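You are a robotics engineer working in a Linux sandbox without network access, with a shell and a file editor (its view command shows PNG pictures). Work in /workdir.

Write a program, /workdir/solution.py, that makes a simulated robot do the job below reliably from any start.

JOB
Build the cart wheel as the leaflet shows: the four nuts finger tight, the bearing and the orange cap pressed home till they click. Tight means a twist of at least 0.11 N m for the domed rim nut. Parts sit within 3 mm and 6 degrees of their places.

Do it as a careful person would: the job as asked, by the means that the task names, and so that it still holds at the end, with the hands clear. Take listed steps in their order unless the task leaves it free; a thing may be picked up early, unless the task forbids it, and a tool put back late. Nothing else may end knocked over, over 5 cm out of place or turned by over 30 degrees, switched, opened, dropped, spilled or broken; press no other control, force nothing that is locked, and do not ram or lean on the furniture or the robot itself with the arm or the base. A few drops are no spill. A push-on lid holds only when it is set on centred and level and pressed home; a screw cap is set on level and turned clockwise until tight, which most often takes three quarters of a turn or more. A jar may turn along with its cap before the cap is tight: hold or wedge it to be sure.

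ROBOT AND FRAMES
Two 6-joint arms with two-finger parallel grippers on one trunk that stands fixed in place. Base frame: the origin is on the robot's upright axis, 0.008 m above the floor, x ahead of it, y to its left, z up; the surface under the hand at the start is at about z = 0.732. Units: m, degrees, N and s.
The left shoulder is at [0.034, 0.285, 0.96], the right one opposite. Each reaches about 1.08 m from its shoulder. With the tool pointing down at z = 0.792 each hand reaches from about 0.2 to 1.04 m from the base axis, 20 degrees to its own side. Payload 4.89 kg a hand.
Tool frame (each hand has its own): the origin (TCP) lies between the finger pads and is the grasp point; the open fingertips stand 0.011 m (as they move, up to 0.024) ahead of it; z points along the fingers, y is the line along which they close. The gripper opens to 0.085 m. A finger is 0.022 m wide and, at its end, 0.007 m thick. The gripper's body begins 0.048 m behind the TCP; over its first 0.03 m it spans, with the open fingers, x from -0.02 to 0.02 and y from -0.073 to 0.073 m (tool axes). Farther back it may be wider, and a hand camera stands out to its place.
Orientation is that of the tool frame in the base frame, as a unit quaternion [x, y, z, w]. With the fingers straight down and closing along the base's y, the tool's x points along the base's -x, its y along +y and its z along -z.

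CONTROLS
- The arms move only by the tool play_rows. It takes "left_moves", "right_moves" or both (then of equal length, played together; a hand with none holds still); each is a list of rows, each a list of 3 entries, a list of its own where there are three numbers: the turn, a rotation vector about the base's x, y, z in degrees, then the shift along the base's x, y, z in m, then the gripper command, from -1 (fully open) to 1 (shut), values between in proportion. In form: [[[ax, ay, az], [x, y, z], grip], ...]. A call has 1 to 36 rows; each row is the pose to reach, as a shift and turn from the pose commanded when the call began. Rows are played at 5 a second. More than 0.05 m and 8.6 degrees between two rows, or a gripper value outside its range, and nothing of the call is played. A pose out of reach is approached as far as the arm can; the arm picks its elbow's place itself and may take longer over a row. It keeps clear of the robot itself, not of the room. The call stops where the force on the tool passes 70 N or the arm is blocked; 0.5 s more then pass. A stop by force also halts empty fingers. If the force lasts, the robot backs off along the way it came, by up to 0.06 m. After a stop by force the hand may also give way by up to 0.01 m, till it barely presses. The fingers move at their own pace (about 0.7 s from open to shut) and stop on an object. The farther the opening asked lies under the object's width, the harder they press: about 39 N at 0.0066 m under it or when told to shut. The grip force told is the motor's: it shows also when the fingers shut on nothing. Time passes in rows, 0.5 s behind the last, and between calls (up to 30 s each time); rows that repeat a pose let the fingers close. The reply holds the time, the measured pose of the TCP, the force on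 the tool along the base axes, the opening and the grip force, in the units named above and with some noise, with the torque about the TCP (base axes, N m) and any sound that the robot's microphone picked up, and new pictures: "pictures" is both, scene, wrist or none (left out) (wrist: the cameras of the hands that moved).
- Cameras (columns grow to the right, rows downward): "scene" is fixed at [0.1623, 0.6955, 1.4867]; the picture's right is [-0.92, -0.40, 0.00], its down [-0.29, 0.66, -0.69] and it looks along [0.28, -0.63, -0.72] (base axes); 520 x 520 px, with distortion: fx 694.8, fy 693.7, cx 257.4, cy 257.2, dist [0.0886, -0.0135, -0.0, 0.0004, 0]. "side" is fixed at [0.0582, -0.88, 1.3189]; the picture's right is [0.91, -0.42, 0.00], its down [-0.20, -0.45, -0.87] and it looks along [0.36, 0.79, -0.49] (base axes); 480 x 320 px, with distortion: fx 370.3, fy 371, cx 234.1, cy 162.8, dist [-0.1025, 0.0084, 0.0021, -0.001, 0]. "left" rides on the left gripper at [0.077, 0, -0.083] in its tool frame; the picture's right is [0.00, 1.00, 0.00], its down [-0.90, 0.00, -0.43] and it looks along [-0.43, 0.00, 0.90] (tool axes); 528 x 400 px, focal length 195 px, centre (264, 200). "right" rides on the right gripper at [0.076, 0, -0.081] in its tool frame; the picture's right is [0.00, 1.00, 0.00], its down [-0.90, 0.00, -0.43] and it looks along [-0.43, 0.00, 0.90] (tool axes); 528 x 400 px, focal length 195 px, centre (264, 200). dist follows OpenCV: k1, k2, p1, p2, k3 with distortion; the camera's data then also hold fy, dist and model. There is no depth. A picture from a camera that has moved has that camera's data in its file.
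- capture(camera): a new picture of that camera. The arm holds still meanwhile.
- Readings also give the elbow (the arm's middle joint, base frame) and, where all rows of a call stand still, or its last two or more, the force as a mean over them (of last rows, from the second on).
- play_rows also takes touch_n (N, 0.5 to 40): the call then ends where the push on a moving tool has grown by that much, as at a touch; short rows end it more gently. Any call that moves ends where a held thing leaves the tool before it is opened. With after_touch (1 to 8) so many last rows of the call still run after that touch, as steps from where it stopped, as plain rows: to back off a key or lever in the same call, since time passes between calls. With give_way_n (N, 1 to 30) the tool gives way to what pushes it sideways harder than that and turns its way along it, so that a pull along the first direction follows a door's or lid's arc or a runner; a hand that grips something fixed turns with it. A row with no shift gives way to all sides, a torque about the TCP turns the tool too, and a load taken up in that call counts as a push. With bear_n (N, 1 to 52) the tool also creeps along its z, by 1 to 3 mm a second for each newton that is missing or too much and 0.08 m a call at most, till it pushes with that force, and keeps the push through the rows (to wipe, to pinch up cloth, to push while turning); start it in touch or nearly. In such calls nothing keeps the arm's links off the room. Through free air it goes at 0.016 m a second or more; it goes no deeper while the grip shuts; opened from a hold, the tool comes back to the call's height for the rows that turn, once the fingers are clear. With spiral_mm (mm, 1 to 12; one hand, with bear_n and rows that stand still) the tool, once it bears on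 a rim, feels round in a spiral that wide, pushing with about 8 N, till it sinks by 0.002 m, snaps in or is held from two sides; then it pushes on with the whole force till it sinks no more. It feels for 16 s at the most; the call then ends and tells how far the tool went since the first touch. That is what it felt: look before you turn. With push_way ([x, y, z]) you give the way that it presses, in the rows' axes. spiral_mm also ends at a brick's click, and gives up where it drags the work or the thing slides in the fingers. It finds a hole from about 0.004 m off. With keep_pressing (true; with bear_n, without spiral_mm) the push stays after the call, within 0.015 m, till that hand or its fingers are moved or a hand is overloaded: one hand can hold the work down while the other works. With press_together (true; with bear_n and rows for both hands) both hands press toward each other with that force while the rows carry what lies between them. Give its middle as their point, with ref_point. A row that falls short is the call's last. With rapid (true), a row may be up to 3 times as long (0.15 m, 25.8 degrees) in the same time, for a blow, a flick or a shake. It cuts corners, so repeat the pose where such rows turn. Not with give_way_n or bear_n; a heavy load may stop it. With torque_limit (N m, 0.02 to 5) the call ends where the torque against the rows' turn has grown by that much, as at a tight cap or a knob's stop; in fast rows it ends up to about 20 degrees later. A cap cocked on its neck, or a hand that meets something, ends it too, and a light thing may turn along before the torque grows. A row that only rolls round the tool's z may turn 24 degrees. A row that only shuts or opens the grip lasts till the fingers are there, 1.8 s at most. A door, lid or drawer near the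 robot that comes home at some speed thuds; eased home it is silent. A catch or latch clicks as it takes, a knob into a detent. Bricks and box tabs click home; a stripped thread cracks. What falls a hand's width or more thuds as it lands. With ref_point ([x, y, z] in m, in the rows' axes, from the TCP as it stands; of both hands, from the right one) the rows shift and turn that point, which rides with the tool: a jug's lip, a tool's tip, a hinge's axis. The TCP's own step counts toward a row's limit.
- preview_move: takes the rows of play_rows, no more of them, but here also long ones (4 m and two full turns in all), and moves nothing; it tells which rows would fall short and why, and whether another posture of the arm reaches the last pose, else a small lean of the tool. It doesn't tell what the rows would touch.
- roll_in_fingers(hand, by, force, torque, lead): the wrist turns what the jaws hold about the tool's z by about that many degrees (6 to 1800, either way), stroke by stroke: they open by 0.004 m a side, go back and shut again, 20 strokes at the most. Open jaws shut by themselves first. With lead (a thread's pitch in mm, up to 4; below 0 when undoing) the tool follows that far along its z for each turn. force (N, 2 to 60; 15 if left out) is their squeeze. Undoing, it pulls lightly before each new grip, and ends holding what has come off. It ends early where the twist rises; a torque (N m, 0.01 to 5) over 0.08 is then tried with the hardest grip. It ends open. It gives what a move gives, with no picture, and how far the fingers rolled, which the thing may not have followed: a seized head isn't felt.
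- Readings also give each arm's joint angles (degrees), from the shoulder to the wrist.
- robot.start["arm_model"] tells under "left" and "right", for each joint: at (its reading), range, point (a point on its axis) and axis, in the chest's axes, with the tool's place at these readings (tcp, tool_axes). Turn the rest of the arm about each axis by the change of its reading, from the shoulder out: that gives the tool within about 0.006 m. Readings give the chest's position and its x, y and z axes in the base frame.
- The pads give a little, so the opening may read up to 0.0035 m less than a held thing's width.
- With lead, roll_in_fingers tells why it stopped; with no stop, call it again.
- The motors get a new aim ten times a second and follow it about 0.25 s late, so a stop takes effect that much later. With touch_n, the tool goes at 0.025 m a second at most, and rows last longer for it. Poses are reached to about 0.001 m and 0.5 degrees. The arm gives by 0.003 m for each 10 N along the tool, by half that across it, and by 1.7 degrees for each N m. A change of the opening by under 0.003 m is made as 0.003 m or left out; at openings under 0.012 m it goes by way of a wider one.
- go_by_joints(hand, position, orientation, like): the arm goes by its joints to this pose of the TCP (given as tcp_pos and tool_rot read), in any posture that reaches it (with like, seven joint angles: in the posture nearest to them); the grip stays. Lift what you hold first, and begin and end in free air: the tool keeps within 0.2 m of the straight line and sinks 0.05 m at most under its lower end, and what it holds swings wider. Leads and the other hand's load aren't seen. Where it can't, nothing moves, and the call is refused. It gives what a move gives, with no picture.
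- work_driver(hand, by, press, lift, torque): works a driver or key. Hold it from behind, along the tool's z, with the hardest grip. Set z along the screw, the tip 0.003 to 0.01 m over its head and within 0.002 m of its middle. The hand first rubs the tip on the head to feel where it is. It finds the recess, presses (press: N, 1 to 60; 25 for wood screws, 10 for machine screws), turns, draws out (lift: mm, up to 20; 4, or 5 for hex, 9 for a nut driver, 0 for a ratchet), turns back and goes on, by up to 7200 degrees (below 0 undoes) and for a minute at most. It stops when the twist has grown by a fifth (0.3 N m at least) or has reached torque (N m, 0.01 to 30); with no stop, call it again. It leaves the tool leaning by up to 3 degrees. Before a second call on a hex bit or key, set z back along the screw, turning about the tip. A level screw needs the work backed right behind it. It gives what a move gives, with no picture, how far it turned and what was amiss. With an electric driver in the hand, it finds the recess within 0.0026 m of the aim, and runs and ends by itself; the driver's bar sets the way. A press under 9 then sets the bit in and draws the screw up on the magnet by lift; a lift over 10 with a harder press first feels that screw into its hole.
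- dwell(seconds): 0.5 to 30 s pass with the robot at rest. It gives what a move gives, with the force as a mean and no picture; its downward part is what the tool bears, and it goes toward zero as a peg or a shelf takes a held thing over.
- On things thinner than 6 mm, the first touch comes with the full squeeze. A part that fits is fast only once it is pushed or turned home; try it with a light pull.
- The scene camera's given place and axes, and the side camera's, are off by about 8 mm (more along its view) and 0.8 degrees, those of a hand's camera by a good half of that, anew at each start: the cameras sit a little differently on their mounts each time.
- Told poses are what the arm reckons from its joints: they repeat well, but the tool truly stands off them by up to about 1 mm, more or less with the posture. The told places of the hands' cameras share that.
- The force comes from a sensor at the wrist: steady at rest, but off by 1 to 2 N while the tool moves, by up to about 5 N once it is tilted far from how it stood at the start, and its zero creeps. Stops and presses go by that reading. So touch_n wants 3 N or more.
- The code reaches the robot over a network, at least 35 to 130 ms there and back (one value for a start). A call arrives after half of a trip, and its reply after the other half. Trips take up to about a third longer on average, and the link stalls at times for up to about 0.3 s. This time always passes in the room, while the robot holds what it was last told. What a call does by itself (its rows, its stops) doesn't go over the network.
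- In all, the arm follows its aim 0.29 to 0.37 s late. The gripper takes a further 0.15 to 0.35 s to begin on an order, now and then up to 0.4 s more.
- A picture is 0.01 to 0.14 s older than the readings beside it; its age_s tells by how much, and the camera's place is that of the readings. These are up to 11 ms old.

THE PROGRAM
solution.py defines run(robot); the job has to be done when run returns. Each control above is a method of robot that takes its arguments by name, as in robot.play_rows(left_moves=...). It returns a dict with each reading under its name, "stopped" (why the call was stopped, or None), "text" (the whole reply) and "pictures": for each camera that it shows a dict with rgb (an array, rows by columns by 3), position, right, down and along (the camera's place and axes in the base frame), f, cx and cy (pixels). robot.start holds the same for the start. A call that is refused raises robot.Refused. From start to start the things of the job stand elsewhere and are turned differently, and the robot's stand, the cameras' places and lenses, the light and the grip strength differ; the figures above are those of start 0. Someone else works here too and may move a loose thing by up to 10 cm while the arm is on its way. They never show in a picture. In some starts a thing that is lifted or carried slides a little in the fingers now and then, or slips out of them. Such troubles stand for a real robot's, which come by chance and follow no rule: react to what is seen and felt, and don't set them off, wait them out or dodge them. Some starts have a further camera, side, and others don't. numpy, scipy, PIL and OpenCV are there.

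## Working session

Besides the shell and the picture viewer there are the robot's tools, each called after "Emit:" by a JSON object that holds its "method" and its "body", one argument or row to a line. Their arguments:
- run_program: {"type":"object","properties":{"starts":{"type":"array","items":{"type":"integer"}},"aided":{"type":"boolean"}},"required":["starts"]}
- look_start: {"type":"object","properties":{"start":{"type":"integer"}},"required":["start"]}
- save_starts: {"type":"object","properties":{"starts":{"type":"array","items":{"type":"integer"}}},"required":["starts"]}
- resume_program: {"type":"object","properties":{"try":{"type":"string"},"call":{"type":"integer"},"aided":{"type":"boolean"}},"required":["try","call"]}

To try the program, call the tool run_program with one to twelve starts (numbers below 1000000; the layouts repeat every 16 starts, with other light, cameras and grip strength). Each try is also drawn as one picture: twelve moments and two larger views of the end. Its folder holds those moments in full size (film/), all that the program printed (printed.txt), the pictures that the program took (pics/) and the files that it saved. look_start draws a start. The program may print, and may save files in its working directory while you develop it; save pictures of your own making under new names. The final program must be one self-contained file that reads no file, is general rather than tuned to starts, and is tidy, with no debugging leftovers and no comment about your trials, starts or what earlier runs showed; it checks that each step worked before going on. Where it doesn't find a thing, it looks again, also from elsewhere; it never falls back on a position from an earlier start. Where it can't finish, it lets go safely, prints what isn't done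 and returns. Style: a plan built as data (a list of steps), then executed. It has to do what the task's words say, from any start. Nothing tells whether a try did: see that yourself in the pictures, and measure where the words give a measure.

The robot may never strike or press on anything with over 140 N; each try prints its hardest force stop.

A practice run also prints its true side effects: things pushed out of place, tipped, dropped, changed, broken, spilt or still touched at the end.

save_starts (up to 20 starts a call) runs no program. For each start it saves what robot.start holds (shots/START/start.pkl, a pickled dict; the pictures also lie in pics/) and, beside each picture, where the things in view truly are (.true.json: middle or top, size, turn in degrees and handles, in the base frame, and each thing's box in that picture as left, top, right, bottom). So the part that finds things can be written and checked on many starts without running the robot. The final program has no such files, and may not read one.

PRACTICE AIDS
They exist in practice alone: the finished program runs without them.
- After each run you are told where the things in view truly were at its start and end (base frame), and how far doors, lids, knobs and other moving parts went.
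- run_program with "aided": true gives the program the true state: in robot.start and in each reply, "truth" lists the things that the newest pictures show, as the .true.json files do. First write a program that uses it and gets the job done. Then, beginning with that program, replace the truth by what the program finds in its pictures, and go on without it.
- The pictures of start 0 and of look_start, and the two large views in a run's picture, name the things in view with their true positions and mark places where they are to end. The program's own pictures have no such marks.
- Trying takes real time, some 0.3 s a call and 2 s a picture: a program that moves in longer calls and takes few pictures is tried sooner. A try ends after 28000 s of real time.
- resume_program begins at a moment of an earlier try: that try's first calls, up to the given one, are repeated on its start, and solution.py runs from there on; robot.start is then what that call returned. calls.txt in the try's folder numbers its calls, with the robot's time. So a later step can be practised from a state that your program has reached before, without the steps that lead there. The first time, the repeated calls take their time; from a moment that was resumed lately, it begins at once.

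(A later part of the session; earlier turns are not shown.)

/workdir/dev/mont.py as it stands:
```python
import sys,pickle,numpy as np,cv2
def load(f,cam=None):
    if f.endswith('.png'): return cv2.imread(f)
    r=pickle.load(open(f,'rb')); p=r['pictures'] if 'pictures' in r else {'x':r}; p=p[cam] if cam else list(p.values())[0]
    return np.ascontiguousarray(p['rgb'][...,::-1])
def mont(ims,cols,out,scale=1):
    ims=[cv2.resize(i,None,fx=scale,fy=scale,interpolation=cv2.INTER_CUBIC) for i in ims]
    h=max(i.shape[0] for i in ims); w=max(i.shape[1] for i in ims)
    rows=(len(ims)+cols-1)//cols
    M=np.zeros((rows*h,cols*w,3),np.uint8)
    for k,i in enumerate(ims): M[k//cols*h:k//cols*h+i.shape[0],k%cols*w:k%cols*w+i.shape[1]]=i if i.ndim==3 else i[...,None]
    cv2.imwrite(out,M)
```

View /workdir/v/a.png

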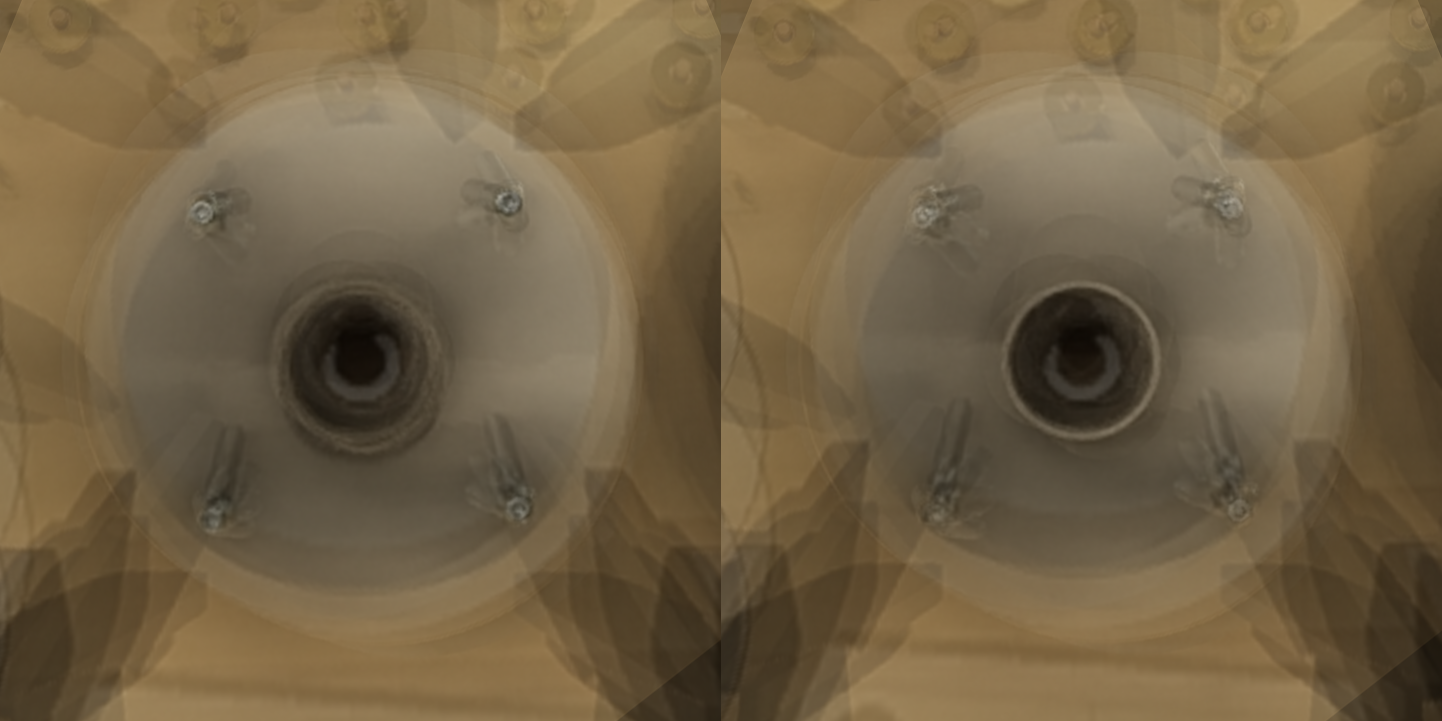

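```bash
cd /workdir; cat > dev/base.py <<'E'
import pickle, time
import numpy as np, cv2
from scipy.spatial.transform import Rotation as Rot
np.set_printoptions(precision=4, suppress=True, linewidth=160)
DOWN = np.array([[-1.,0,0],[0,1,0],[0,0,-1]])
def rot(axis, deg):
    a=np.asarray(axis,float); return Rot.from_rotvec(a/np.linalg.norm(a)*np.radians(deg)).as_matrix()
X,Y,Z=np.eye(3)
def grip_of(w): return float(np.clip(1-2*w/0.085,-1,1))
def wrap(a,p=360): return (a+p/2)%p-p/2
def tip(w): return 0.011+np.sqrt(0.0575**2-(w/2-0.0055)**2)-0.044
class Arm:
    def __init__(s, robot, hand):
        s.robot=robot; s.hand=hand; s.read(robot.start); s.cp=s.p.copy(); s.cR=s.R.copy()
        s.g=grip_of(s.w) if s.gf<5 else 1.0
        s.base=np.array([0.06,0.42 if hand=='left' else -0.42,0.96])
    def read(s,r):
        h=s.hand; s.r=r
        s.p=np.array(r[h+'_tcp_pos']); s.R=Rot.from_quat(r[h+'_tool_rot']).as_matrix()
        s.F=np.array(r[h+'_wrist_force']); s.T=np.array(r[h+'_wrist_torque']); s.w=r[h+'_grip_width']; s.gf=r[h+'_grasp_force']; s.q=r[h+'_joint angles']
        return r
    def az(s,p,R):
        d=(p-0.242*R[:,2]-s.base)[:2]; return np.degrees(np.arctan2(d[1],d[0])+np.sign(s.base[1])*np.arcsin(0.134/np.linalg.norm(d)))
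    def split(s,p,R):
        ax=np.cross(-Z,R[:,2]); n=np.linalg.norm(ax); v=ax/max(n,1e-9)*np.arctan2(n,-R[2,2])
        M=Rot.from_rotvec(-v).as_matrix()@R@DOWN; a=s.az(p,R)
        return v,a+wrap(np.degrees(np.arctan2(M[1,0],M[0,0]))-a)
    def rows(s,p,R,g,step=0.04,astep=8,hold=0):
        d=p-s.cp; v0,y0=s.split(s.cp,s.cR); v1,y1=s.split(p,R)
        n=max(1,int(np.ceil(max(np.linalg.norm(d)/step,(np.degrees(np.linalg.norm(v1-v0))+abs(y1-y0))/astep))))
        rows=[]
        for k in np.arange(1,n+1)/n:
            M=Rot.from_rotvec(v0+(v1-v0)*k).as_matrix()@rot(Z,y0+(y1-y0)*k)@DOWN
            rows.append([np.degrees(Rot.from_matrix(M@s.cR.T).as_rotvec()).tolist(),(d*k).tolist(),g])
        return rows+[rows[-1]]*hold
    def sync(s): s.cp=s.p.copy(); s.cR=s.R.copy()
    def go(s,p=None,R=None,w=None,step=0.04,astep=8,hold=0,**kw):
        p=s.cp.copy() if p is None else np.array(p,float); R=s.cR if R is None else R
        if w is not None: s.g=grip_of(w)
        rows=s.rows(p,R,s.g,step,astep,hold)
        if len(rows)>36:
            s.go(s.cp+rows[29][1],Rot.from_rotvec(np.radians(rows[29][0])).as_matrix()@s.cR,None,step,astep,**kw)
            return s.r if s.r['stopped'] else s.go(p,R,None,step,astep,hold,**kw)
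        r=s.read(s.robot.play_rows(**{s.hand+'_moves':rows},**kw))
        if r['stopped'] or 'bear_n' in kw or 'give_way_n' in kw or np.linalg.norm(p-s.p)>0.004: s.sync()
        else: s.cp=p; s.cR=R
        if 'out of reach' in r['text']: brief(s,'REACH'); s.sync()
        return r
    def over(s,p,R=None,z=0.88,w=None):
        s.go([s.cp[0],s.cp[1],max(z,s.cp[2])]); s.go([p[0],p[1],z],R,w); s.go(p,hold=1,step=0.03)
    def pic(s,name,cam=None):
        cam=cam or s.hand
        r=s.robot.capture(camera=cam)
        pickle.dump(r,open(name+'.pkl','wb'))
        return r
def things(r,name):
    return [x for x in r['truth'] if name in x['name']]
def brief(A,tag):
    extra=[l[:330] for l in A.r['text'].split('\n') if not l.startswith(('left_','right_','chest','t:')) and 'joints allow' not in l]
    extra=[l[:40] if 'changed by as much' in l else l for l in extra]
    print(tag,'t',A.r['t'],'p',A.p,'F',A.F,'T',A.T,'w',A.w,'gf',A.gf,extra,{k:v for k,v in A.r.items() if not k.startswith(('left','right','chest')) and k not in('t','text','stopped','truth','pictures')})
def tr(r,name):
    for t in things(r,name): print('   TRUE',t['name'],t['centre'],'yaw',t['yaw'],'tilt',t['tilt'],t['foot_top_z'])
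E
cat dev/base.py > solution.py; cat >> solution.py <<'E'
def run(robot):
    L=Arm(robot,'left'); A=Arm(robot,'right')
    zb=0.7438; c=np.array([0.4232,-0.0158,zb]); ry=-88
    t=np.array(things(robot.start,'tyre')[0]['centre']); t[2]=zb
    h=0.053-0.018+tip(0.051)
    L.over(t+[0,0.099,h]); L.go(w=0); brief(L,'shut')
    L.over(c+[0,0.099,h+0.06],z=zb+h+0.09); brief(L,'above'); tr(L.pic('tyre1'),'tyre')
    L.go(c+[0,0.099,h+0.0225],step=0.004,touch_n=5); brief(L,'lowered'); tr(L.pic('tyre2'),'tyre')
    L.go(w=0.06); brief(L,'open'); L.go(L.cp+[0,0,0.05]); tr(L.pic('tyre3'),'tyre'); L.go([0.45,0.45,1.0])
    p=np.array([0.49336,-0.25908,zb]); h=0.0045+tip(0.045)
    A.over(p+[0,0,h],rot(Z,20)@DOWN,w=0.06); A.go(w=0); brief(A,'plate shut'); A.pic('plate0')
    A.over(c+[0,0,h+0.080],DOWN,z=zb+h+0.09); brief(A,'above'); tr(A.pic('plate1'),'plate')
    A.go(c+[0,0,h+0.052],step=0.002,touch_n=5); brief(A,'lowered'); tr(A.pic('plate2'),'plate')
    A.go(w=0.06); A.go(A.cp+[0,0,0.04]); tr(A.pic('plate3'),'plate')
    for k in range(4):
        wp=c+rot(Z,ry+90)@[-0.128,0.105-0.062*k,0]; h=0.009-0.001+tip(0.023)
        A.over(wp+[0,0,h],DOWN,w=0.035); A.go(w=0); brief(A,'washer shut')
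        a=ry+45+90*k; sp=c+rot(Z,a)@[0.054,0,0]; R=rot(Z,wrap(a,180))@DOWN
        A.over(sp+[0,0,0.074+tip(0.023)],R); tr(A.pic(f'wash{k}a'),'washer')
        A.go(sp+[0,0,0.056+tip(0.023)],step=0.002,touch_n=4); brief(A,'lowered')
        A.go(w=0.032); A.go(A.cp+[0,0,0.03]); r=A.pic(f'wash{k}b')
    tr(r,'washer'); tr(r,'nut')
E
```

```text
(no output)
```

Emit:
{"method": "run_program", "body": {
  "starts": [0],
  "aided": true
}}

```text
start 0: the program ran to its end; ended at 99 s after 76 calls; force stops 0; side effects: none; picture: runs/004_start0/film.png
truly, at the start (base frame, m): flat-free tyre middle [0.442, 0.24, 0.77], turned 180.0 degrees; rim face plate middle [0.493, -0.259, 0.751], turned -68.0 degrees; bearing spacer tube middle [0.558, -0.4, 0.765], turned -3.0 degrees; rim washer middle [0.292, 0.085, 0.754], turned -88.0 degrees; rim washer middle [0.294, 0.023, 0.754], turned -88.0 degrees; rim washer middle [0.296, -0.039, 0.754], turned -88.0 degrees; rim washer middle [0.298, -0.101, 0.754], turned -88.0 degrees; wheel bearing middle [0.565, -0.452, 0.744], turned -81.0 degrees; hub dust cap middle [0.384, -0.435, 0.75], turned 38.0 degrees; domed rim nut middle [0.253, -0.152, 0.739], turned -94.0 degrees; domed rim nut middle [0.301, -0.39, 0.751], turned 109.0 degrees; domed rim nut middle [0.327, -0.178, 0.751], turned 1.0 degrees; domed rim nut middle [0.34, -0.358, 0.751], turned -19.0 degrees; cart wheel leaflet middle [0.771, -0.018, 0.865], turned -94.0 degrees; wheel rim middle [0.423, -0.016, 0.782], turned -88.0 degrees; cart wheel kit board middle [0.423, -0.016, 0.748], turned -88.0 degrees
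truly, at the end (base frame, m): flat-free tyre middle [0.442, 0.247, 0.77], turned -180.0 degrees; rim face plate middle [0.423, -0.015, 0.807], turned -89.0 degrees; bearing spacer tube middle [0.557, -0.399, 0.765], turned -3.0 degrees; rim washer middle [0.461, -0.053, 0.804], turned -147.0 degrees; rim washer middle [0.46, 0.024, 0.804], turned -36.0 degrees; rim washer middle [0.318, -0.027, 0.745], turned -6.0 degrees; rim washer middle [0.298, -0.102, 0.754], turned -87.0 degrees; wheel bearing middle [0.565, -0.452, 0.744], turned -81.0 degrees; hub dust cap middle [0.384, -0.435, 0.75], turned 38.0 degrees; domed rim nut middle [0.253, -0.152, 0.739], turned -94.0 degrees; domed rim nut middle [0.301, -0.39, 0.751], turned 109.0 degrees; domed rim nut middle [0.327, -0.178, 0.751], turned 1.0 degrees; domed rim nut middle [0.34, -0.358, 0.751], turned -19.0 degrees; wheel rim middle [0.423, -0.015, 0.782], turned -89.0 degrees; cart wheel kit board middle [0.423, -0.016, 0.748], turned -88.0 degrees; cart wheel leaflet middle [0.771, -0.018, 0.865], turned -94.0 degrees
.819, 0.821]
   TRUE rim washer [0.296, -0.039, 0.754] yaw -88.0 tilt 0 [0.753, 0.755]
   TRUE rim washer [0.298, -0.101, 0.754] yaw -88.0 tilt 0 [0.753, 0.755]
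lowered t 67.8 p [0.4601 0.024  0.8268] F [-0.2 -0.3 -0.1] T [ 0.02 -0.04  0.01] w 0.0228 gf 38.9 ['stopped in row 10 (right hand): the forc'] {'stopped in row 10 (right hand)': "the force on the tool changed by as much as was asked; the commanded pose now lies on the row's line, as far along as the tool got"}
washer shut t 76.6 p [ 0.2962 -0.0391  0.776 ] F [ 1.2 -0.6  0.8] T [0.06 0.15 0.  ] w 0.0228 gf 39.5 [] {}
   TRUE rim washer [0.461, -0.053, 0.804] yaw -147.0 tilt 0 [0.803, 0.805]
   TRUE rim washer [0.46, 0.024, 0.804] yaw -36.0 tilt 0 [0.803, 0.805]
   TRUE rim washer [0.318, -0.027, 0.745] yaw -6.0 tilt 0 [0.744, 0.746]
   TRUE rim washer [0.298, -0.101, 0.754] yaw -88.0 tilt 0 [0.753, 0.755]
lowered t 82.1 p [0.3835 0.0209 0.8397] F [ 0.5 -0.1  1.9] T [-0.01  0.11  0.02] w 0.0 gf 32.0 ['stopped in row 4 (right hand): the force'] {'stopped in row 4 (right hand)': "the force on the tool changed by as much as was asked; the commanded pose now lies on the row's line, as far along as the tool got"}
washer shut t 90.2 p [ 0.2983 -0.099   0.7803] F [-0.2  8.7  4.4] T [-0.78  0.06 -0.02] w 0.0116 gf 9.0 [] {}
   TRUE rim washer [0.461, -0.053, 0.804] yaw -147.0 tilt 0 [0.803, 0.805]
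   TRUE rim washer [0.46, 0.024, 0.804] yaw -36.0 tilt 0 [0.803, 0.805]
   TRUE rim washer [0.318, -0.027, 0.745] yaw -6.0 tilt 0 [0.744, 0.746]
   TRUE rim washer [0.298, -0.102, 0.754] yaw -87.0 tilt 0 [0.753, 0.755]
lowered t 96.0 p [ 0.3863 -0.0551  0.8397] F [-0.1  0.5 -0.3] T [-0.06 -0.02  0.01] w 0.0 gf 31.5 ['stopped in row 4 (right hand): the force'] {'stopped in row 4 (right hand)': "the force on the tool changed by as much as was asked; the commanded pose now lies on the row's line, as far along as the tool got"}
   TRUE rim washer [0.461, -0.053, 0.804] yaw -147.0 tilt 0 [0.803, 0.805]
   TRUE rim washer [0.46, 0.024, 0.804] yaw -36.0 tilt 0 [0.803, 0.805]
   TRUE rim washer [0.318, -0.027, 0.745] yaw -6.0 tilt 0 [0.744, 0.746]
   TRUE rim washer [0.298, -0.102, 0.754] yaw -87.0 tilt 0 [0.753, 0.755]
   TRUE domed rim nut [0.253, -0.152, 0.739] yaw -94.0 tilt 90 [0.732, 0.745]
   TRUE domed rim nut [0.301, -0.39, 0.751] yaw 109.0 tilt 90 [0.744, 0.757]
   TRUE domed rim nut [0.327, -0.178, 0.751] yaw 1.0 tilt 90 [0.744, 0.757]
   TRUE domed rim nut [0.34, -0.358, 0.751] yaw -19.0 tilt 90 [0.744, 0.757]
```

```bash
cd /workdir; sed -i "s/,{k:v for k,v in A.r.items() if not k.startswith(('left','right','chest')) and k not in('t','text','stopped','truth','pictures')})/)/" dev/base.py; grep -v "TRUE rim washer\|TRUE domed" runs/004_start0/printed.txt | cut -c1-250 | head -24; python3 - <<'E'
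import sys,glob; sys.path.insert(0,'dev')
from mont import *
d='runs/004_start0/'
mont([load(d+f'{k}.pkl')[:330,60:468] for k in ['plate0','plate1','plate3','wash0a','wash1b','wash2a']],3,'v/a.png',1.3)
E
```

```text
shut t 7.5 p [0.4418 0.3394 0.7994] F [0.1 0.  0.3] T [ 0.11 -0.14 -0.12] w 0.0512 gf 38.7 [] {}
above t 12.2 p [0.4234 0.0839 0.8594] F [-0.3  0.1  0. ] T [-0.01 -0.04  0.02] w 0.0 gf 24.1 [] {}
   TRUE flat-free tyre [0.442, 0.247, 0.77] yaw -180.0 tilt 0 [0.744, 0.797]
lowered t 15.0 p [0.4234 0.0834 0.8225] F [0.6 0.1 0.5] T [-0.01  0.1   0.01] w 0.0 gf 24.6 [] {}
   TRUE flat-free tyre [0.442, 0.247, 0.77] yaw -180.0 tilt 0 [0.744, 0.797]
open t 16.8 p [0.4234 0.0834 0.8225] F [0.8 0.4 0.5] T [-0.06  0.12  0.01] w 0.0604 gf 0.0 [] {}
   TRUE flat-free tyre [0.442, 0.247, 0.77] yaw -180.0 tilt 0 [0.744, 0.797]
plate shut t 27.8 p [ 0.4934 -0.2586  0.7704] F [0.1 0.6 0.2] T [-0.27  0.   -0.03] w 0.048 gf 39.1 [] {}
above t 32.5 p [ 0.4237 -0.0154  0.8504] F [-0.3  0.5 -2.3] T [-0.08 -0.04  0.02] w 0.048 gf 38.7 [] {}
   TRUE rim face plate [0.423, -0.015, 0.831] yaw -88.0 tilt 0 [0.824, 0.839]
lowered t 36.3 p [ 0.4234 -0.0156  0.8261] F [-0.2  0.5 -2.6] T [-0.08 -0.01  0.01] w 0.048 gf 38.6 ['stopped in row 15 (right hand): the forc'] {'stopped in row 15 (right hand)': "the force on the tool changed by as much as was asked; the commanded 
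   TRUE rim face plate [0.423, -0.015, 0.807] yaw -88.0 tilt 0 [0.8, 0.814]
   TRUE rim face plate [0.423, -0.015, 0.807] yaw -88.0 tilt 0 [0.8, 0.814]
washer shut t 44.6 p [0.2914 0.0846 0.7758] F [ 0.4 -0.1  0.8] T [-0.03  0.06  0.02] w 0.0228 gf 38.9 [] {}
lowered t 52.1 p [ 0.4624 -0.053   0.8271] F [0.1 0.4 0.9] T [-0.03 -0.01  0.02] w 0.0228 gf 39.1 ['stopped in row 10 (right hand): the forc'] {'stopped in row 10 (right hand)': "the force on the tool changed by as much as was asked; the commanded po
washer shut t 60.3 p [0.2941 0.0231 0.7758] F [0.4 0.6 0.6] T [-0.06  0.05  0.03] w 0.0228 gf 38.5 [] {}
lowered t 67.8 p [0.4601 0.024  0.8268] F [-0.2 -0.3 -0.1] T [ 0.02 -0.04  0.01] w 0.0228 gf 38.9 ['stopped in row 10 (right hand): the forc'] {'stopped in row 10 (right hand)': "the force on the tool changed by as much as was asked; the commanded po
washer shut t 76.6 p [ 0.2962 -0.0391  0.776 ] F [ 1.2 -0.6  0.8] T [0.06 0.15 0.  ] w 0.0228 gf 39.5 [] {}
lowered t 82.1 p [0.3835 0.0209 0.8397] F [ 0.5 -0.1  1.9] T [-0.01  0.11  0.02] w 0.0 gf 32.0 ['stopped in row 4 (right hand): the force'] {'stopped in row 4 (right hand)': "the force on the tool changed by as much as was asked; the commanded pose n
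washer shut t 90.2 p [ 0.2983 -0.099   0.7803] F [-0.2  8.7  4.4] T [-0.78  0.06 -0.02] w 0.0116 gf 9.0 [] {}
lowered t 96.0 p [ 0.3863 -0.0551  0.8397] F [-0.1  0.5 -0.3] T [-0.06 -0.02  0.01] w 0.0 gf 31.5 ['stopped in row 4 (right hand): the force'] {'stopped in row 4 (right hand)': "the force on the tool changed by as much as was asked; the commanded pos
```

View /workdir/v/a.png

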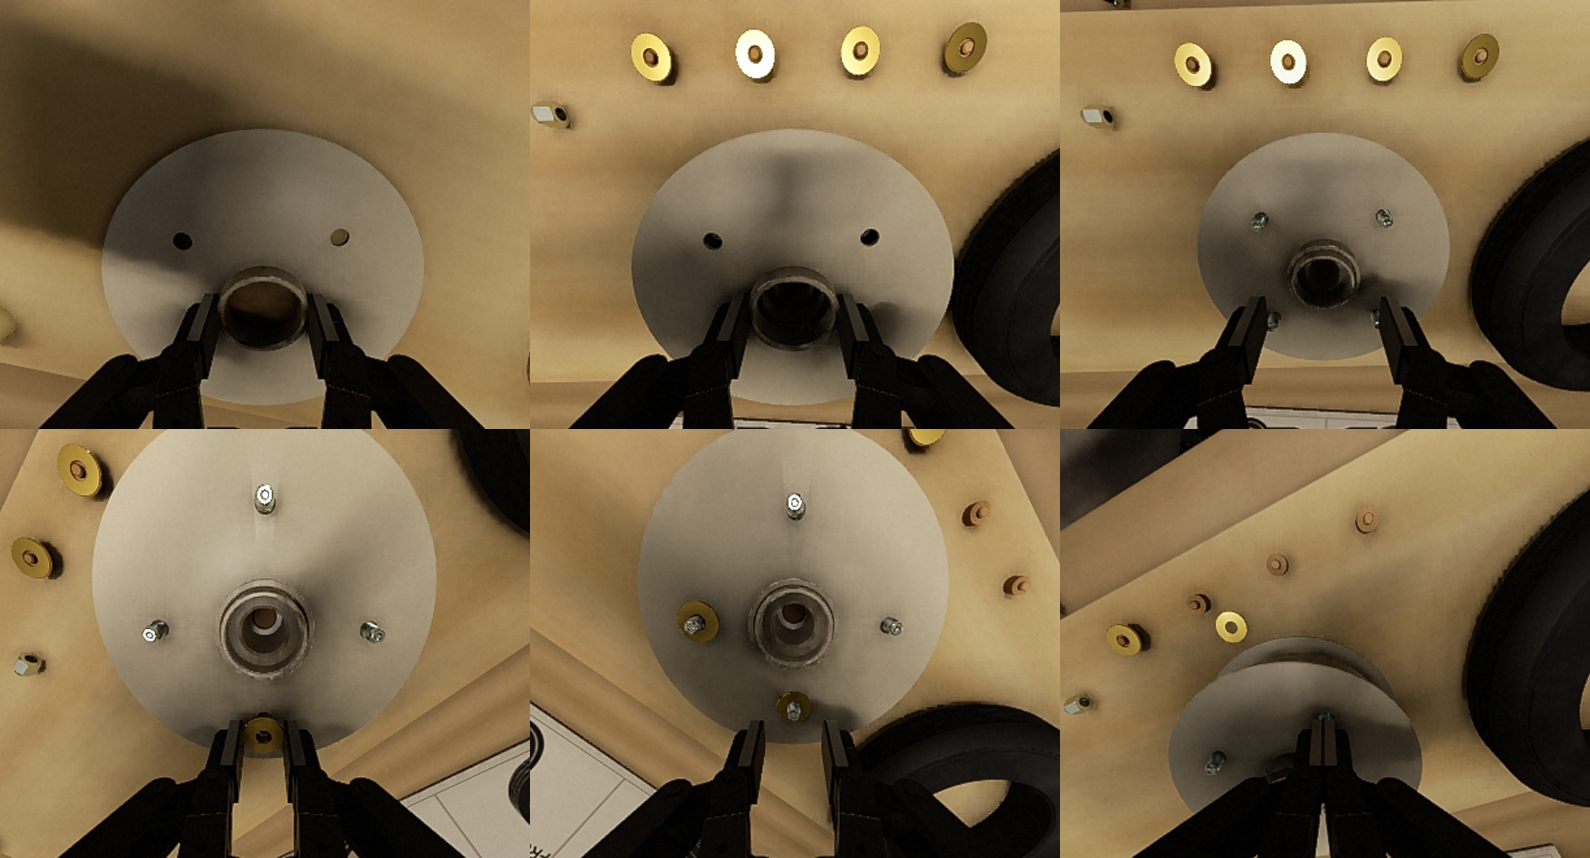

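```bash
cd /workdir; sed -n 52,76p runs/004_start0/calls.txt | cut -c1-150 | tr '\n' ';'; ls runs/004_start0/film; python3 - <<'E'
import sys,glob; sys.path.insert(0,'dev')
from mont import *
d='runs/004_start0/'
f=sorted(glob.glob(d+'film/*'))
mont([load(d+f'{k}.pkl') for k in ['wash2b','wash3a']]+[load(f[k]) for k in (1,8,9,10)],3,'v/a.png',1)
E
```

```text
52 70.4 s capture;53 71.4 s play_rows;54 73.3 s play_rows;55 75.0 s play_rows;56 76.6 s play_rows;57 77.9 s play_rows;58 79.2 s play_rows;59 80.7 s play_rows;60 80.8 s capture;61 82.1 s play_rows;62 83.6 s play_rows;63 84.6 s play_rows;64 84.6 s capture;65 85.6 s play_rows;66 87.1 s play_rows;67 88.8 s play_rows;68 90.2 s play_rows;69 91.2 s play_rows;70 93.2 s play_rows;71 94.5 s play_rows;72 94.6 s capture;73 96.0 s play_rows;74 97.5 s play_rows;75 98.5 s play_rows;76 98.5 s capture;00_0s.png
01_11s.png
02_17s.png
03_29s.png
04_36s.png
05_48s.png
06_53s.png
07_65s.png
08_70s.png
09_82s.png
10_89s.png
11_99s.png
```

View /workdir/v/a.png

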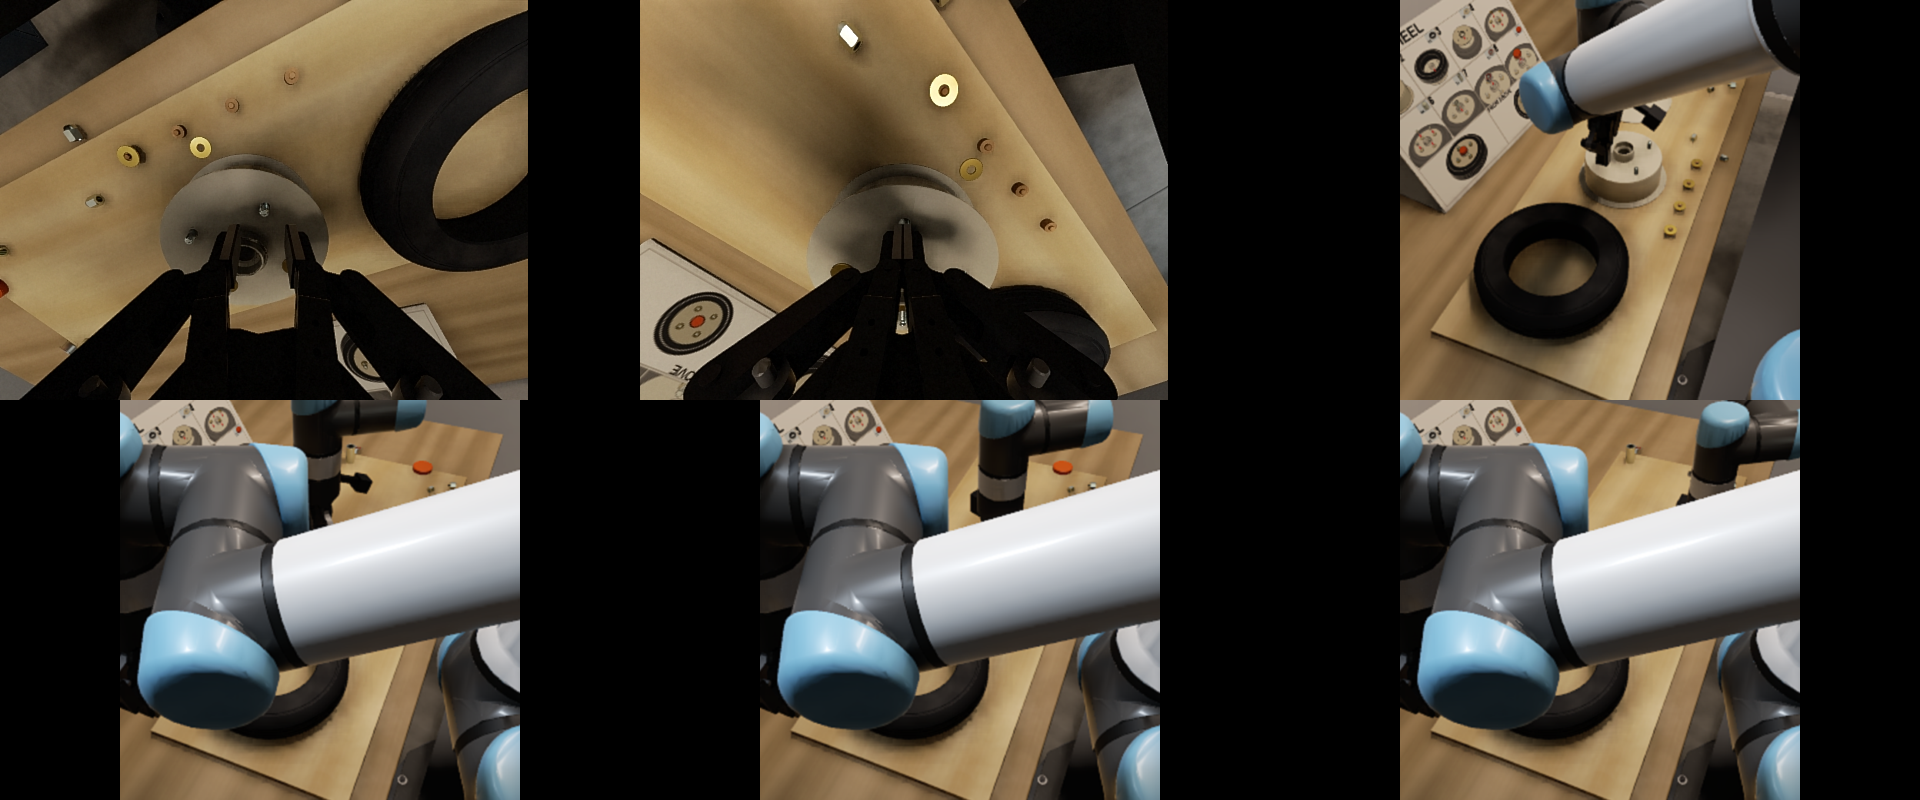

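```bash
cd /workdir; python3 - <<'E'
s=open('dev/base.py').read()
s=s.replace("""        if r['stopped'] or 'bear_n' in kw or 'give_way_n' in kw or np.linalg.norm(p-s.p)>0.004: s.sync()""",
"""        open('log.txt','a').write(f"{r['t']} {s.hand} n={len(rows)} d={(p-s.cp)*1000} err={((s.p-p)*1000).round(1)} dR={np.degrees(Rot.from_matrix(s.R@R.T).as_rotvec()).round(1)} F={s.F} w={s.w} {kw} {r['stopped']}\\n")
        if r['stopped'] or 'bear_n' in kw or 'give_way_n' in kw: s.sync()""")
open('dev/base.py','w').write(s)
E
cat dev/base.py > solution.py; cat >> solution.py <<'E'
def run(robot):
    L=Arm(robot,'left'); A=Arm(robot,'right')
    zb=0.7438; c=np.array([0.4232,-0.0158,zb]); ry=-88
    r=robot.start
    for depth in (0.018,0.022,0.026,0.030):
        t=np.array(things(r,'tyre')[0]['centre']); t[2]=zb
        h=0.053-depth+tip(0.051)
        L.over(t+[0,0.099,h],w=0.085); L.go(w=0); brief(L,'shut')
        L.go(L.cp+[0,0,0.02],step=0.005,hold=5); brief(L,'lift'); tr(L.pic('tyre1'),'tyre')
        if depth<0.03: L.go(t+[0,0.099,h],step=0.005); L.go(w=0.07); r=L.pic('tyre0')
    L.over(c+[0,0.099,h+0.06],z=zb+h+0.09); brief(L,'above'); tr(L.pic('tyre1'),'tyre')
    L.go(c+[0,0.099,h+depth+0.0045],step=0.004,touch_n=5); brief(L,'lowered'); tr(L.pic('tyre2'),'tyre')
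    L.go(w=0.06); brief(L,'open'); L.go(L.cp+[0,0,0.05]); tr(L.pic('tyre3'),'tyre'); L.go([0.6,0.45,1.1])
    p=np.array([0.49336,-0.25908,zb]); h=0.0045+tip(0.045)
    A.over(p+[0,0,h],rot(Z,20)@DOWN,w=0.06); A.go(w=0); brief(A,'plate shut')
    A.over(c+[0,0,h+0.080],DOWN,z=zb+h+0.09); brief(A,'above')
    A.go(c+[0,0,h+0.052],step=0.002,touch_n=5); brief(A,'lowered')
    A.go(w=0.06); A.go(A.cp+[0,0,0.04]); tr(A.pic('plate3'),'plate')
    for k in range(4):
        wp=c+rot(Z,ry+90)@[-0.128,0.105-0.062*k,0]; h=0.009-0.005+tip(0.023)
        A.over(wp+[0,0,h],DOWN,w=0.037); A.go(w=0); brief(A,'washer shut')
        a=ry+45+90*k; sp=c+rot(Z,a)@[0.054,0,0]; R=rot(Z,wrap(a,180))@DOWN
        A.over(sp+[0,0,0.070+tip(0.023)],R)
        A.go(sp+[0,0,0.056+tip(0.023)],step=0.002,touch_n=4); brief(A,'lowered')
        A.go(w=0.032); A.go(A.cp+[0,0,0.03])
    r=A.pic(f'wash{k}b')
    tr(r,'washer')
E
```

```text
(no output)
```

Emit:
{"method": "run_program", "body": {
  "starts": [0],
  "aided": true
}}

```text
start 0: the program ran to its end; ended at 137 s after 95 calls; force stops 2, the hardest at 100 N; side effects: none; picture: runs/005_start0/film.png
truly, at the start (base frame, m): flat-free tyre middle [0.442, 0.24, 0.77], turned 180.0 degrees; rim face plate middle [0.493, -0.259, 0.751], turned -68.0 degrees; bearing spacer tube middle [0.558, -0.4, 0.765], turned -3.0 degrees; rim washer middle [0.292, 0.085, 0.754], turned -88.0 degrees; rim washer middle [0.294, 0.023, 0.754], turned -88.0 degrees; rim washer middle [0.296, -0.039, 0.754], turned -88.0 degrees; rim washer middle [0.298, -0.101, 0.754], turned -88.0 degrees; wheel bearing middle [0.565, -0.452, 0.744], turned -81.0 degrees; hub dust cap middle [0.384, -0.435, 0.75], turned 38.0 degrees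; domed rim nut middle [0.253, -0.152, 0.739], turned -94.0 degrees; domed rim nut middle [0.301, -0.39, 0.751], turned 109.0 degrees; domed rim nut middle [0.327, -0.178, 0.751], turned 1.0 degrees; domed rim nut middle [0.34, -0.358, 0.751], turned -19.0 degrees; cart wheel leaflet middle [0.771, -0.018, 0.865], turned -94.0 degrees; wheel rim middle [0.423, -0.016, 0.782], turned -88.0 degrees; cart wheel kit board middle [0.423, -0.016, 0.748], turned -88.0 degrees
truly, at the end (base frame, m): flat-free tyre middle [0.425, -0.015, 0.773], turned 179.0 degrees; rim face plate middle [0.424, -0.015, 0.807], turned -88.0 degrees; bearing spacer tube middle [0.558, -0.4, 0.765], turned -3.0 degrees; rim washer middle [0.463, -0.052, 0.804], turned -131.0 degrees; rim washer middle [0.294, 0.023, 0.754], turned -88.0 degrees; rim washer middle [0.301, -0.038, 0.754], turned -85.0 degrees; rim washer middle [0.386, -0.055, 0.804], turned -40.0 degrees; wheel bearing middle [0.565, -0.452, 0.744], turned -81.0 degrees; hub dust cap middle [0.384, -0.435, 0.75], turned 38.0 degrees; domed rim nut middle [0.253, -0.152, 0.739], turned -94.0 degrees; domed rim nut middle [0.301, -0.39, 0.751], turned 109.0 degrees; domed rim nut middle [0.327, -0.178, 0.751], turned 1.0 degrees; domed rim nut middle [0.34, -0.358, 0.751], turned -19.0 degrees; wheel rim middle [0.424, -0.015, 0.782], turned -88.0 degrees; cart wheel kit board middle [0.423, -0.016, 0.748], turned -88.0 degrees; cart wheel leaflet middle [0.771, -0.018, 0.865], turned -94.0 degrees
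242, 0.79] yaw 180.0 tilt 0 [0.764, 0.817]
above t 53.1 p [0.4232 0.0842 0.8471] F [ 0.3  0.2 -5.2] T [0.52 0.05 0.02] w 0.0512 gf 39.0 []
   TRUE flat-free tyre [0.423, -0.015, 0.831] yaw 180.0 tilt 0 [0.803, 0.859]
lowered t 55.3 p [0.4232 0.0839 0.8224] F [ 0.7  0.1 -5.8] T [0.54 0.1  0.01] w 0.0512 gf 38.6 []
   TRUE flat-free tyre [0.423, -0.015, 0.806] yaw 180.0 tilt 0 [0.778, 0.834]
open t 56.7 p [0.4235 0.0832 0.8225] F [-0.8 -0.2  0.2] T [ 0.03 -0.11  0.  ] w 0.0608 gf 0.1 []
   TRUE flat-free tyre [0.423, -0.015, 0.773] yaw -179.0 tilt 0 [0.747, 0.8]
plate shut t 68.0 p [ 0.4931 -0.2592  0.7701] F [-0.5 -0.1  1.3] T [0.17 0.15 0.05] w 0.048 gf 38.4 []
above t 72.6 p [ 0.4231 -0.0154  0.8498] F [ 0.  -0.2 -2.6] T [0.02 0.   0.01] w 0.048 gf 38.3 []
lowered t 76.4 p [ 0.4233 -0.0154  0.826 ] F [-0.2  0.1 -1.7] T [ 0.04 -0.03  0.04] w 0.048 gf 38.5 ['stopped in row 15 (right hand): the forc']
   TRUE rim face plate [0.423, -0.015, 0.807] yaw -88.0 tilt 0 [0.8, 0.814]
washer shut t 84.7 p [0.2916 0.0845 0.7723] F [0.1 0.1 0.8] T [-0.03  0.    0.01] w 0.0228 gf 38.5 []
lowered t 91.6 p [ 0.4626 -0.0528  0.8272] F [0.9 0.  0.5] T [ 0.02  0.12 -0.01] w 0.0228 gf 38.4 ['stopped in row 8 (right hand): the force']
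washer shut t 99.8 p [0.2929 0.023  0.8115] F [0.3 0.1 0.4] T [-0.02  0.07  0.01] w 0.0 gf 30.3 ['stops so far: 1, the hardest at 98 N']
lowered t 105.6 p [0.4601 0.0236 0.8395] F [0.7 0.3 0.2] T [-0.03  0.1   0.01] w 0.0 gf 29.9 ['stops so far: 1, the hardest at 98 N', 'stopped in row 3 (right hand): the force']
washer shut t 114.3 p [ 0.2913 -0.0334  0.8088] F [-7.5 -5.6  6.2] T [-0.12  0.13 -0.03] w 0.0 gf 28.0 ['stops so far: 2, the hardest at 100 N']
lowered t 119.9 p [0.3849 0.022  0.8398] F [ 0.2 -0.3  0.7] T [0.03 0.04 0.01] w 0.0 gf 28.3 ['stops so far: 2, the hardest at 100 N', 'stopped in row 3 (right hand): the force']
washer shut t 128.5 p [ 0.2974 -0.1011  0.7721] F [ 0.3 -0.3  0.5] T [0.03 0.07 0.02] w 0.0228 gf 39.1 ['stops so far: 2, the hardest at 100 N']
lowered t 135.3 p [ 0.3857 -0.0549  0.8271] F [0.1 0.4 1.3] T [-0.03  0.    0.01] w 0.0228 gf 38.9 ['stops so far: 2, the hardest at 100 N', 'stopped in row 8 (right hand): the force']
   TRUE rim washer [0.463, -0.052, 0.804] yaw -131.0 tilt 0 [0.803, 0.805]
   TRUE rim washer [0.294, 0.023, 0.754] yaw -88.0 tilt 0 [0.753, 0.755]
   TRUE rim washer [0.301, -0.038, 0.754] yaw -85.0 tilt 55 [0.743, 0.764]
   TRUE rim washer [0.386, -0.055, 0.804] yaw -40.0 tilt 0 [0.803, 0.805]
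```

```bash
cd /workdir; head -22 runs/005_start0/printed.txt | cut -c1-220; tail -22 runs/005_start0/log.txt | cut -c1-190 | tr -s ' '
```

```text
shut t 7.5 p [0.4418 0.3394 0.7998] F [ 1.2 -0.2  0.2] T [0.52 0.03 0.02] w 0.0512 gf 38.7 []
lift t 10.2 p [0.4423 0.3394 0.8199] F [ 0.   0.1 -6.3] T [ 0.55  0.   -0.02] w 0.0512 gf 38.5 []
   TRUE flat-free tyre [0.442, 0.24, 0.791] yaw 180.0 tilt 0 [0.764, 0.817]
shut t 20.5 p [0.4414 0.34   0.7956] F [ 0.2  1.8 -0.4] T [-0.24  0.24 -0.17] w 0.0512 gf 38.7 []
lift t 23.2 p [0.4416 0.34   0.8159] F [ 0.1  0.2 -6.3] T [ 0.54  0.02 -0.01] w 0.0512 gf 37.9 []
   TRUE flat-free tyre [0.441, 0.241, 0.791] yaw -180.0 tilt 0 [0.764, 0.817]
shut t 32.9 p [0.4416 0.3407 0.7916] F [-4.5 -0.1  6.9] T [ 0.61 -0.07  0.14] w 0.0512 gf 38.8 []
lift t 35.6 p [0.4422 0.3401 0.8119] F [ 0.4  0.2 -6.3] T [ 0.52  0.06 -0.01] w 0.0512 gf 39.2 []
   TRUE flat-free tyre [0.442, 0.241, 0.791] yaw 180.0 tilt 0 [0.764, 0.818]
shut t 45.6 p [0.4417 0.3404 0.7874] F [-2.   3.1  3.3] T [-1.03 -0.19 -0.44] w 0.0512 gf 39.1 []
lift t 48.3 p [0.442  0.3406 0.8072] F [ 0.2  0.1 -5.9] T [ 0.54  0.03 -0.01] w 0.0512 gf 38.6 []
   TRUE flat-free tyre [0.442, 0.242, 0.79] yaw 180.0 tilt 0 [0.764, 0.817]
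above t 53.1 p [0.4232 0.0842 0.8471] F [ 0.3  0.2 -5.2] T [0.52 0.05 0.02] w 0.0512 gf 39.0 []
   TRUE flat-free tyre [0.423, -0.015, 0.831] yaw 180.0 tilt 0 [0.803, 0.859]
lowered t 55.3 p [0.4232 0.0839 0.8224] F [ 0.7  0.1 -5.8] T [0.54 0.1  0.01] w 0.0512 gf 38.6 []
   TRUE flat-free tyre [0.423, -0.015, 0.806] yaw 180.0 tilt 0 [0.778, 0.834]
open t 56.7 p [0.4235 0.0832 0.8225] F [-0.8 -0.2  0.2] T [ 0.03 -0.11  0.  ] w 0.0608 gf 0.1 []
   TRUE flat-free tyre [0.423, -0.015, 0.773] yaw -179.0 tilt 0 [0.747, 0.8]
plate shut t 68.0 p [ 0.4931 -0.2592  0.7701] F [-0.5 -0.1  1.3] T [0.17 0.15 0.05] w 0.048 gf 38.4 []
above t 72.6 p [ 0.4231 -0.0154  0.8498] F [ 0.  -0.2 -2.6] T [0.02 0.   0.01] w 0.048 gf 38.3 []
lowered t 76.4 p [ 0.4233 -0.0154  0.826 ] F [-0.2  0.1 -1.7] T [ 0.04 -0.03  0.04] w 0.048 gf 38.5 ['stopped in row 15 (right hand): the forc']
   TRUE rim face plate [0.423, -0.015, 0.807] yaw -88.0 tilt 0 [0.8, 0.814]
107.1 right n=1 d=[0. 0. 0.] err=[0. 0. 0.] dR=[0. 0. 0.] F=[0.7 0.1 0.5] w=0.032 {} None
108.1 right n=1 d=[ 0. 0. 30.] err=[-0.1 -0.1 0.1] dR=[0. 0. 0.] F=[ 0.4 0.4 -0.2] w=0.032 {} None
109.0 right n=1 d=[ 0. 0. 10.5] err=[ 0. -0.3 0.1] dR=[0. 0. 0.] F=[ 0.3 0. -0.1] w=0.032 {} None
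110.9 right n=6 d=[-164.1589 -62.8556 0. ] err=[-0.2 -0.3 0.1] dR=[-0.2 -0.2 -0.1] F=[-0.5 0.4 0.2] w=0.0368 {} None
112.5 right n=5 d=[ 0. 0. -108.0139] err=[-2.7 6.3 34.2] dR=[ 1.1 -0.2 0.1] F=[-3.5 -4. 0.7] w=0.0472 {} stopped in row 5 (right hand): the force on the tool passed its limi
114.3 right n=1 d=[0. 0. 0.] err=[-1.9 -0.4 2.6] dR=[-0. 0.2 0.1] F=[-7.5 -5.6 6.2] w=0.0 {} None
115.4 right n=2 d=[ 0. 0. 73.8] err=[0.7 1.2 1.7] dR=[ 0.3 -0.1 0.2] F=[ 0.5 -0.5 0.3] w=0.0 {} None
117.3 right n=6 d=[90.5069 54.0279 0. ] err=[0.9 1. 2.4] dR=[ 0.2 -0.3 0.1] F=[ 0.4 0. -0.4] w=0.0 {} None
118.7 right n=3 d=[ 0. 0. -42.0139] err=[1.1 0.9 2.2] dR=[ 0.3 -0.4 0.2] F=[ 0.2 -0.7 0.2] w=0.0 {} None
119.9 right n=8 d=[ 0. 0. -14.] err=[ 1.2 1. 15.8] dR=[ 0.3 -0.4 0.2] F=[ 0.2 -0.3 0.7] w=0.0 {'touch_n': 4} stopped in row 3 (right hand): the force on the tool changed by as much as
121.4 right n=1 d=[0. 0. 0.] err=[ 0. -0.1 0. ] dR=[0. 0. 0.] F=[-0.1 0.1 0.4] w=0.032 {} None
122.3 right n=1 d=[ 0. 0. 30.] err=[-0.3 -0.1 0. ] dR=[0. 0. 0.] F=[ 1. -0.3 0.2] w=0.032 {} None
123.3 right n=1 d=[ 0. 0. 10.2] err=[-0.3 0.2 0.2] dR=[0. 0. 0.] F=[ 0.6 -0.2 -0.8] w=0.032 {} None
125.2 right n=6 d=[ -86.7952 -123.2178 0. ] err=[-0.2 0.1 -0.2] dR=[ 0. -0.3 0.2] F=[-0.1 0.1 -0.1] w=0.0368 {} None
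126.9 right n=5 d=[ 0. 0. -108.0139] err=[-0.7 0.1 0. ] dR=[-0.2 -0.2 0.1] F=[ 0.5 -0.7 0.4] w=0.0368 {} None
128.5 right n=1 d=[0. 0. 0.] err=[-0.7 0.1 0.1] dR=[-0.2 -0.2 0.1] F=[ 0.3 -0.3 0.5] w=0.0228 {} None
129.8 right n=3 d=[ 0. 0. 108.0139] err=[-0.7 0.1 -0.6] dR=[-0.2 -0.2 0.1] F=[0.3 0.3 0.1] w=0.0228 {} None
131.7 right n=6 d=[88.2673 45.9247 0. ] err=[-0.8 0.3 0. ] dR=[-0.3 -0.1 0. ] F=[0. 0.2 0.7] w=0.0228 {} None
133.1 right n=3 d=[ 0. 0. -42.0139] err=[-0.4 0.2 0. ] dR=[-0.3 -0.1 -0.1] F=[-0.1 0.3 0.5] w=0.0228 {} None
135.3 right n=8 d=[ 0. 0. -14.] err=[-0.7 0.4 3.1] dR=[-0.3 -0.1 -0.1] F=[0.1 0.4 1.3] w=0.0228 {'touch_n': 4} stopped in row 8 (right hand): the force on the tool changed by as much as
136.4 right n=1 d=[0. 0. 0.] err=[-0.1 -0.1 0. ] dR=[0. 0. 0.] F=[-0.1 0.4 0.6] w=0.0316 {} None
137.4 right n=1 d=[ 0. 0. 30.] err=[-0.1 -0.4 -0.3] dR=[0. 0. 0.] F=[ 0.1 -0.3 -0.5] w=0.0316 {} None
```

```bash
cd /workdir; grep capture runs/005_start0/calls.txt | tail -3; cat dev/base.py > solution.py; cat >> solution.py <<'E'
def run(robot):
    L=Arm(robot,'left'); A=Arm(robot,'right')
    zb=0.7438; c=np.array([0.4236,-0.0154,zb]); ry=-88
    r=A.pic('a'); tr(r,'tyre'); tr(r,'wheel rim')
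    t=np.array(things(r,'tyre')[0]['centre']); t[2]=zb
    for rr in (0.100,0.110,0.115,0.119,0.122,0.1245):
        A.over(t+[0,-rr-0.011,0.06+tip(0)],rot(Z,90)@DOWN,z=zb+0.095,w=0)
        A.go(A.cp-[0,0,0.035],step=0.002,touch_n=3); print(rr,'->',t[1]-A.p[1]-0.011,A.p[2]-tip(0)-zb)
    c0=np.array([0.4232,-0.0158,zb])
    for k in range(4):
        wp=c0+rot(Z,ry+90)@[-0.128,0.105-0.062*k,0.010]
        d=(wp-c)*[1,1,0]; yaw=np.degrees(np.arctan2(-d[1],-d[0]))
        Rt=rot(Y,-15)@DOWN; R=rot(Z,yaw)@Rt; hold=np.array([-0.006,0,tip(0.023)-0.004])
        p=wp-R@hold
        A.over(p-0.055*R[:,2],R,w=0.037); A.go(p,step=0.005,touch_n=4,hold=1); brief(A,'down'); A.go(w=0); brief(A,'washer shut'); tr(A.pic(f'w{k}a'),'washer')
        A.go(A.cp+[0,0,0.007],step=0.001,touch_n=4); brief(A,'lift'); tr(A.pic(f'w{k}b'),'washer')
        A.go(A.cp+d/np.linalg.norm(d)*0.012,step=0.002,touch_n=4); brief(A,'out')
        a=ry+45+90*k; sp=c+rot(Z,a)@[0.054,0,0]; R=rot(Z,wrap(a,180))@Rt
        A.over(sp+[0,0,0.076]-R@hold,R); A.pic(f'w{k}c')
        A.go(sp+[0,0,0.06]-R@hold,step=0.002,touch_n=4); brief(A,'lowered')
        A.go(w=0.032); A.go(A.cp+[0,0,0.03])
    r=A.pic(f'wash{k}b')
    tr(r,'washer')
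    A.over(wp+[0,0,0.012+tip(0)],DOWN,w=0); A.go(A.cp-[0,0,0.02],step=0.001,touch_n=3); print('peg',A.p[2]-tip(0)-zb)
    A.go(A.cp+[0,0,0.1])
E
```

```text
42 57.9 s capture
54 79.0 s capture
95 137.4 s capture
```

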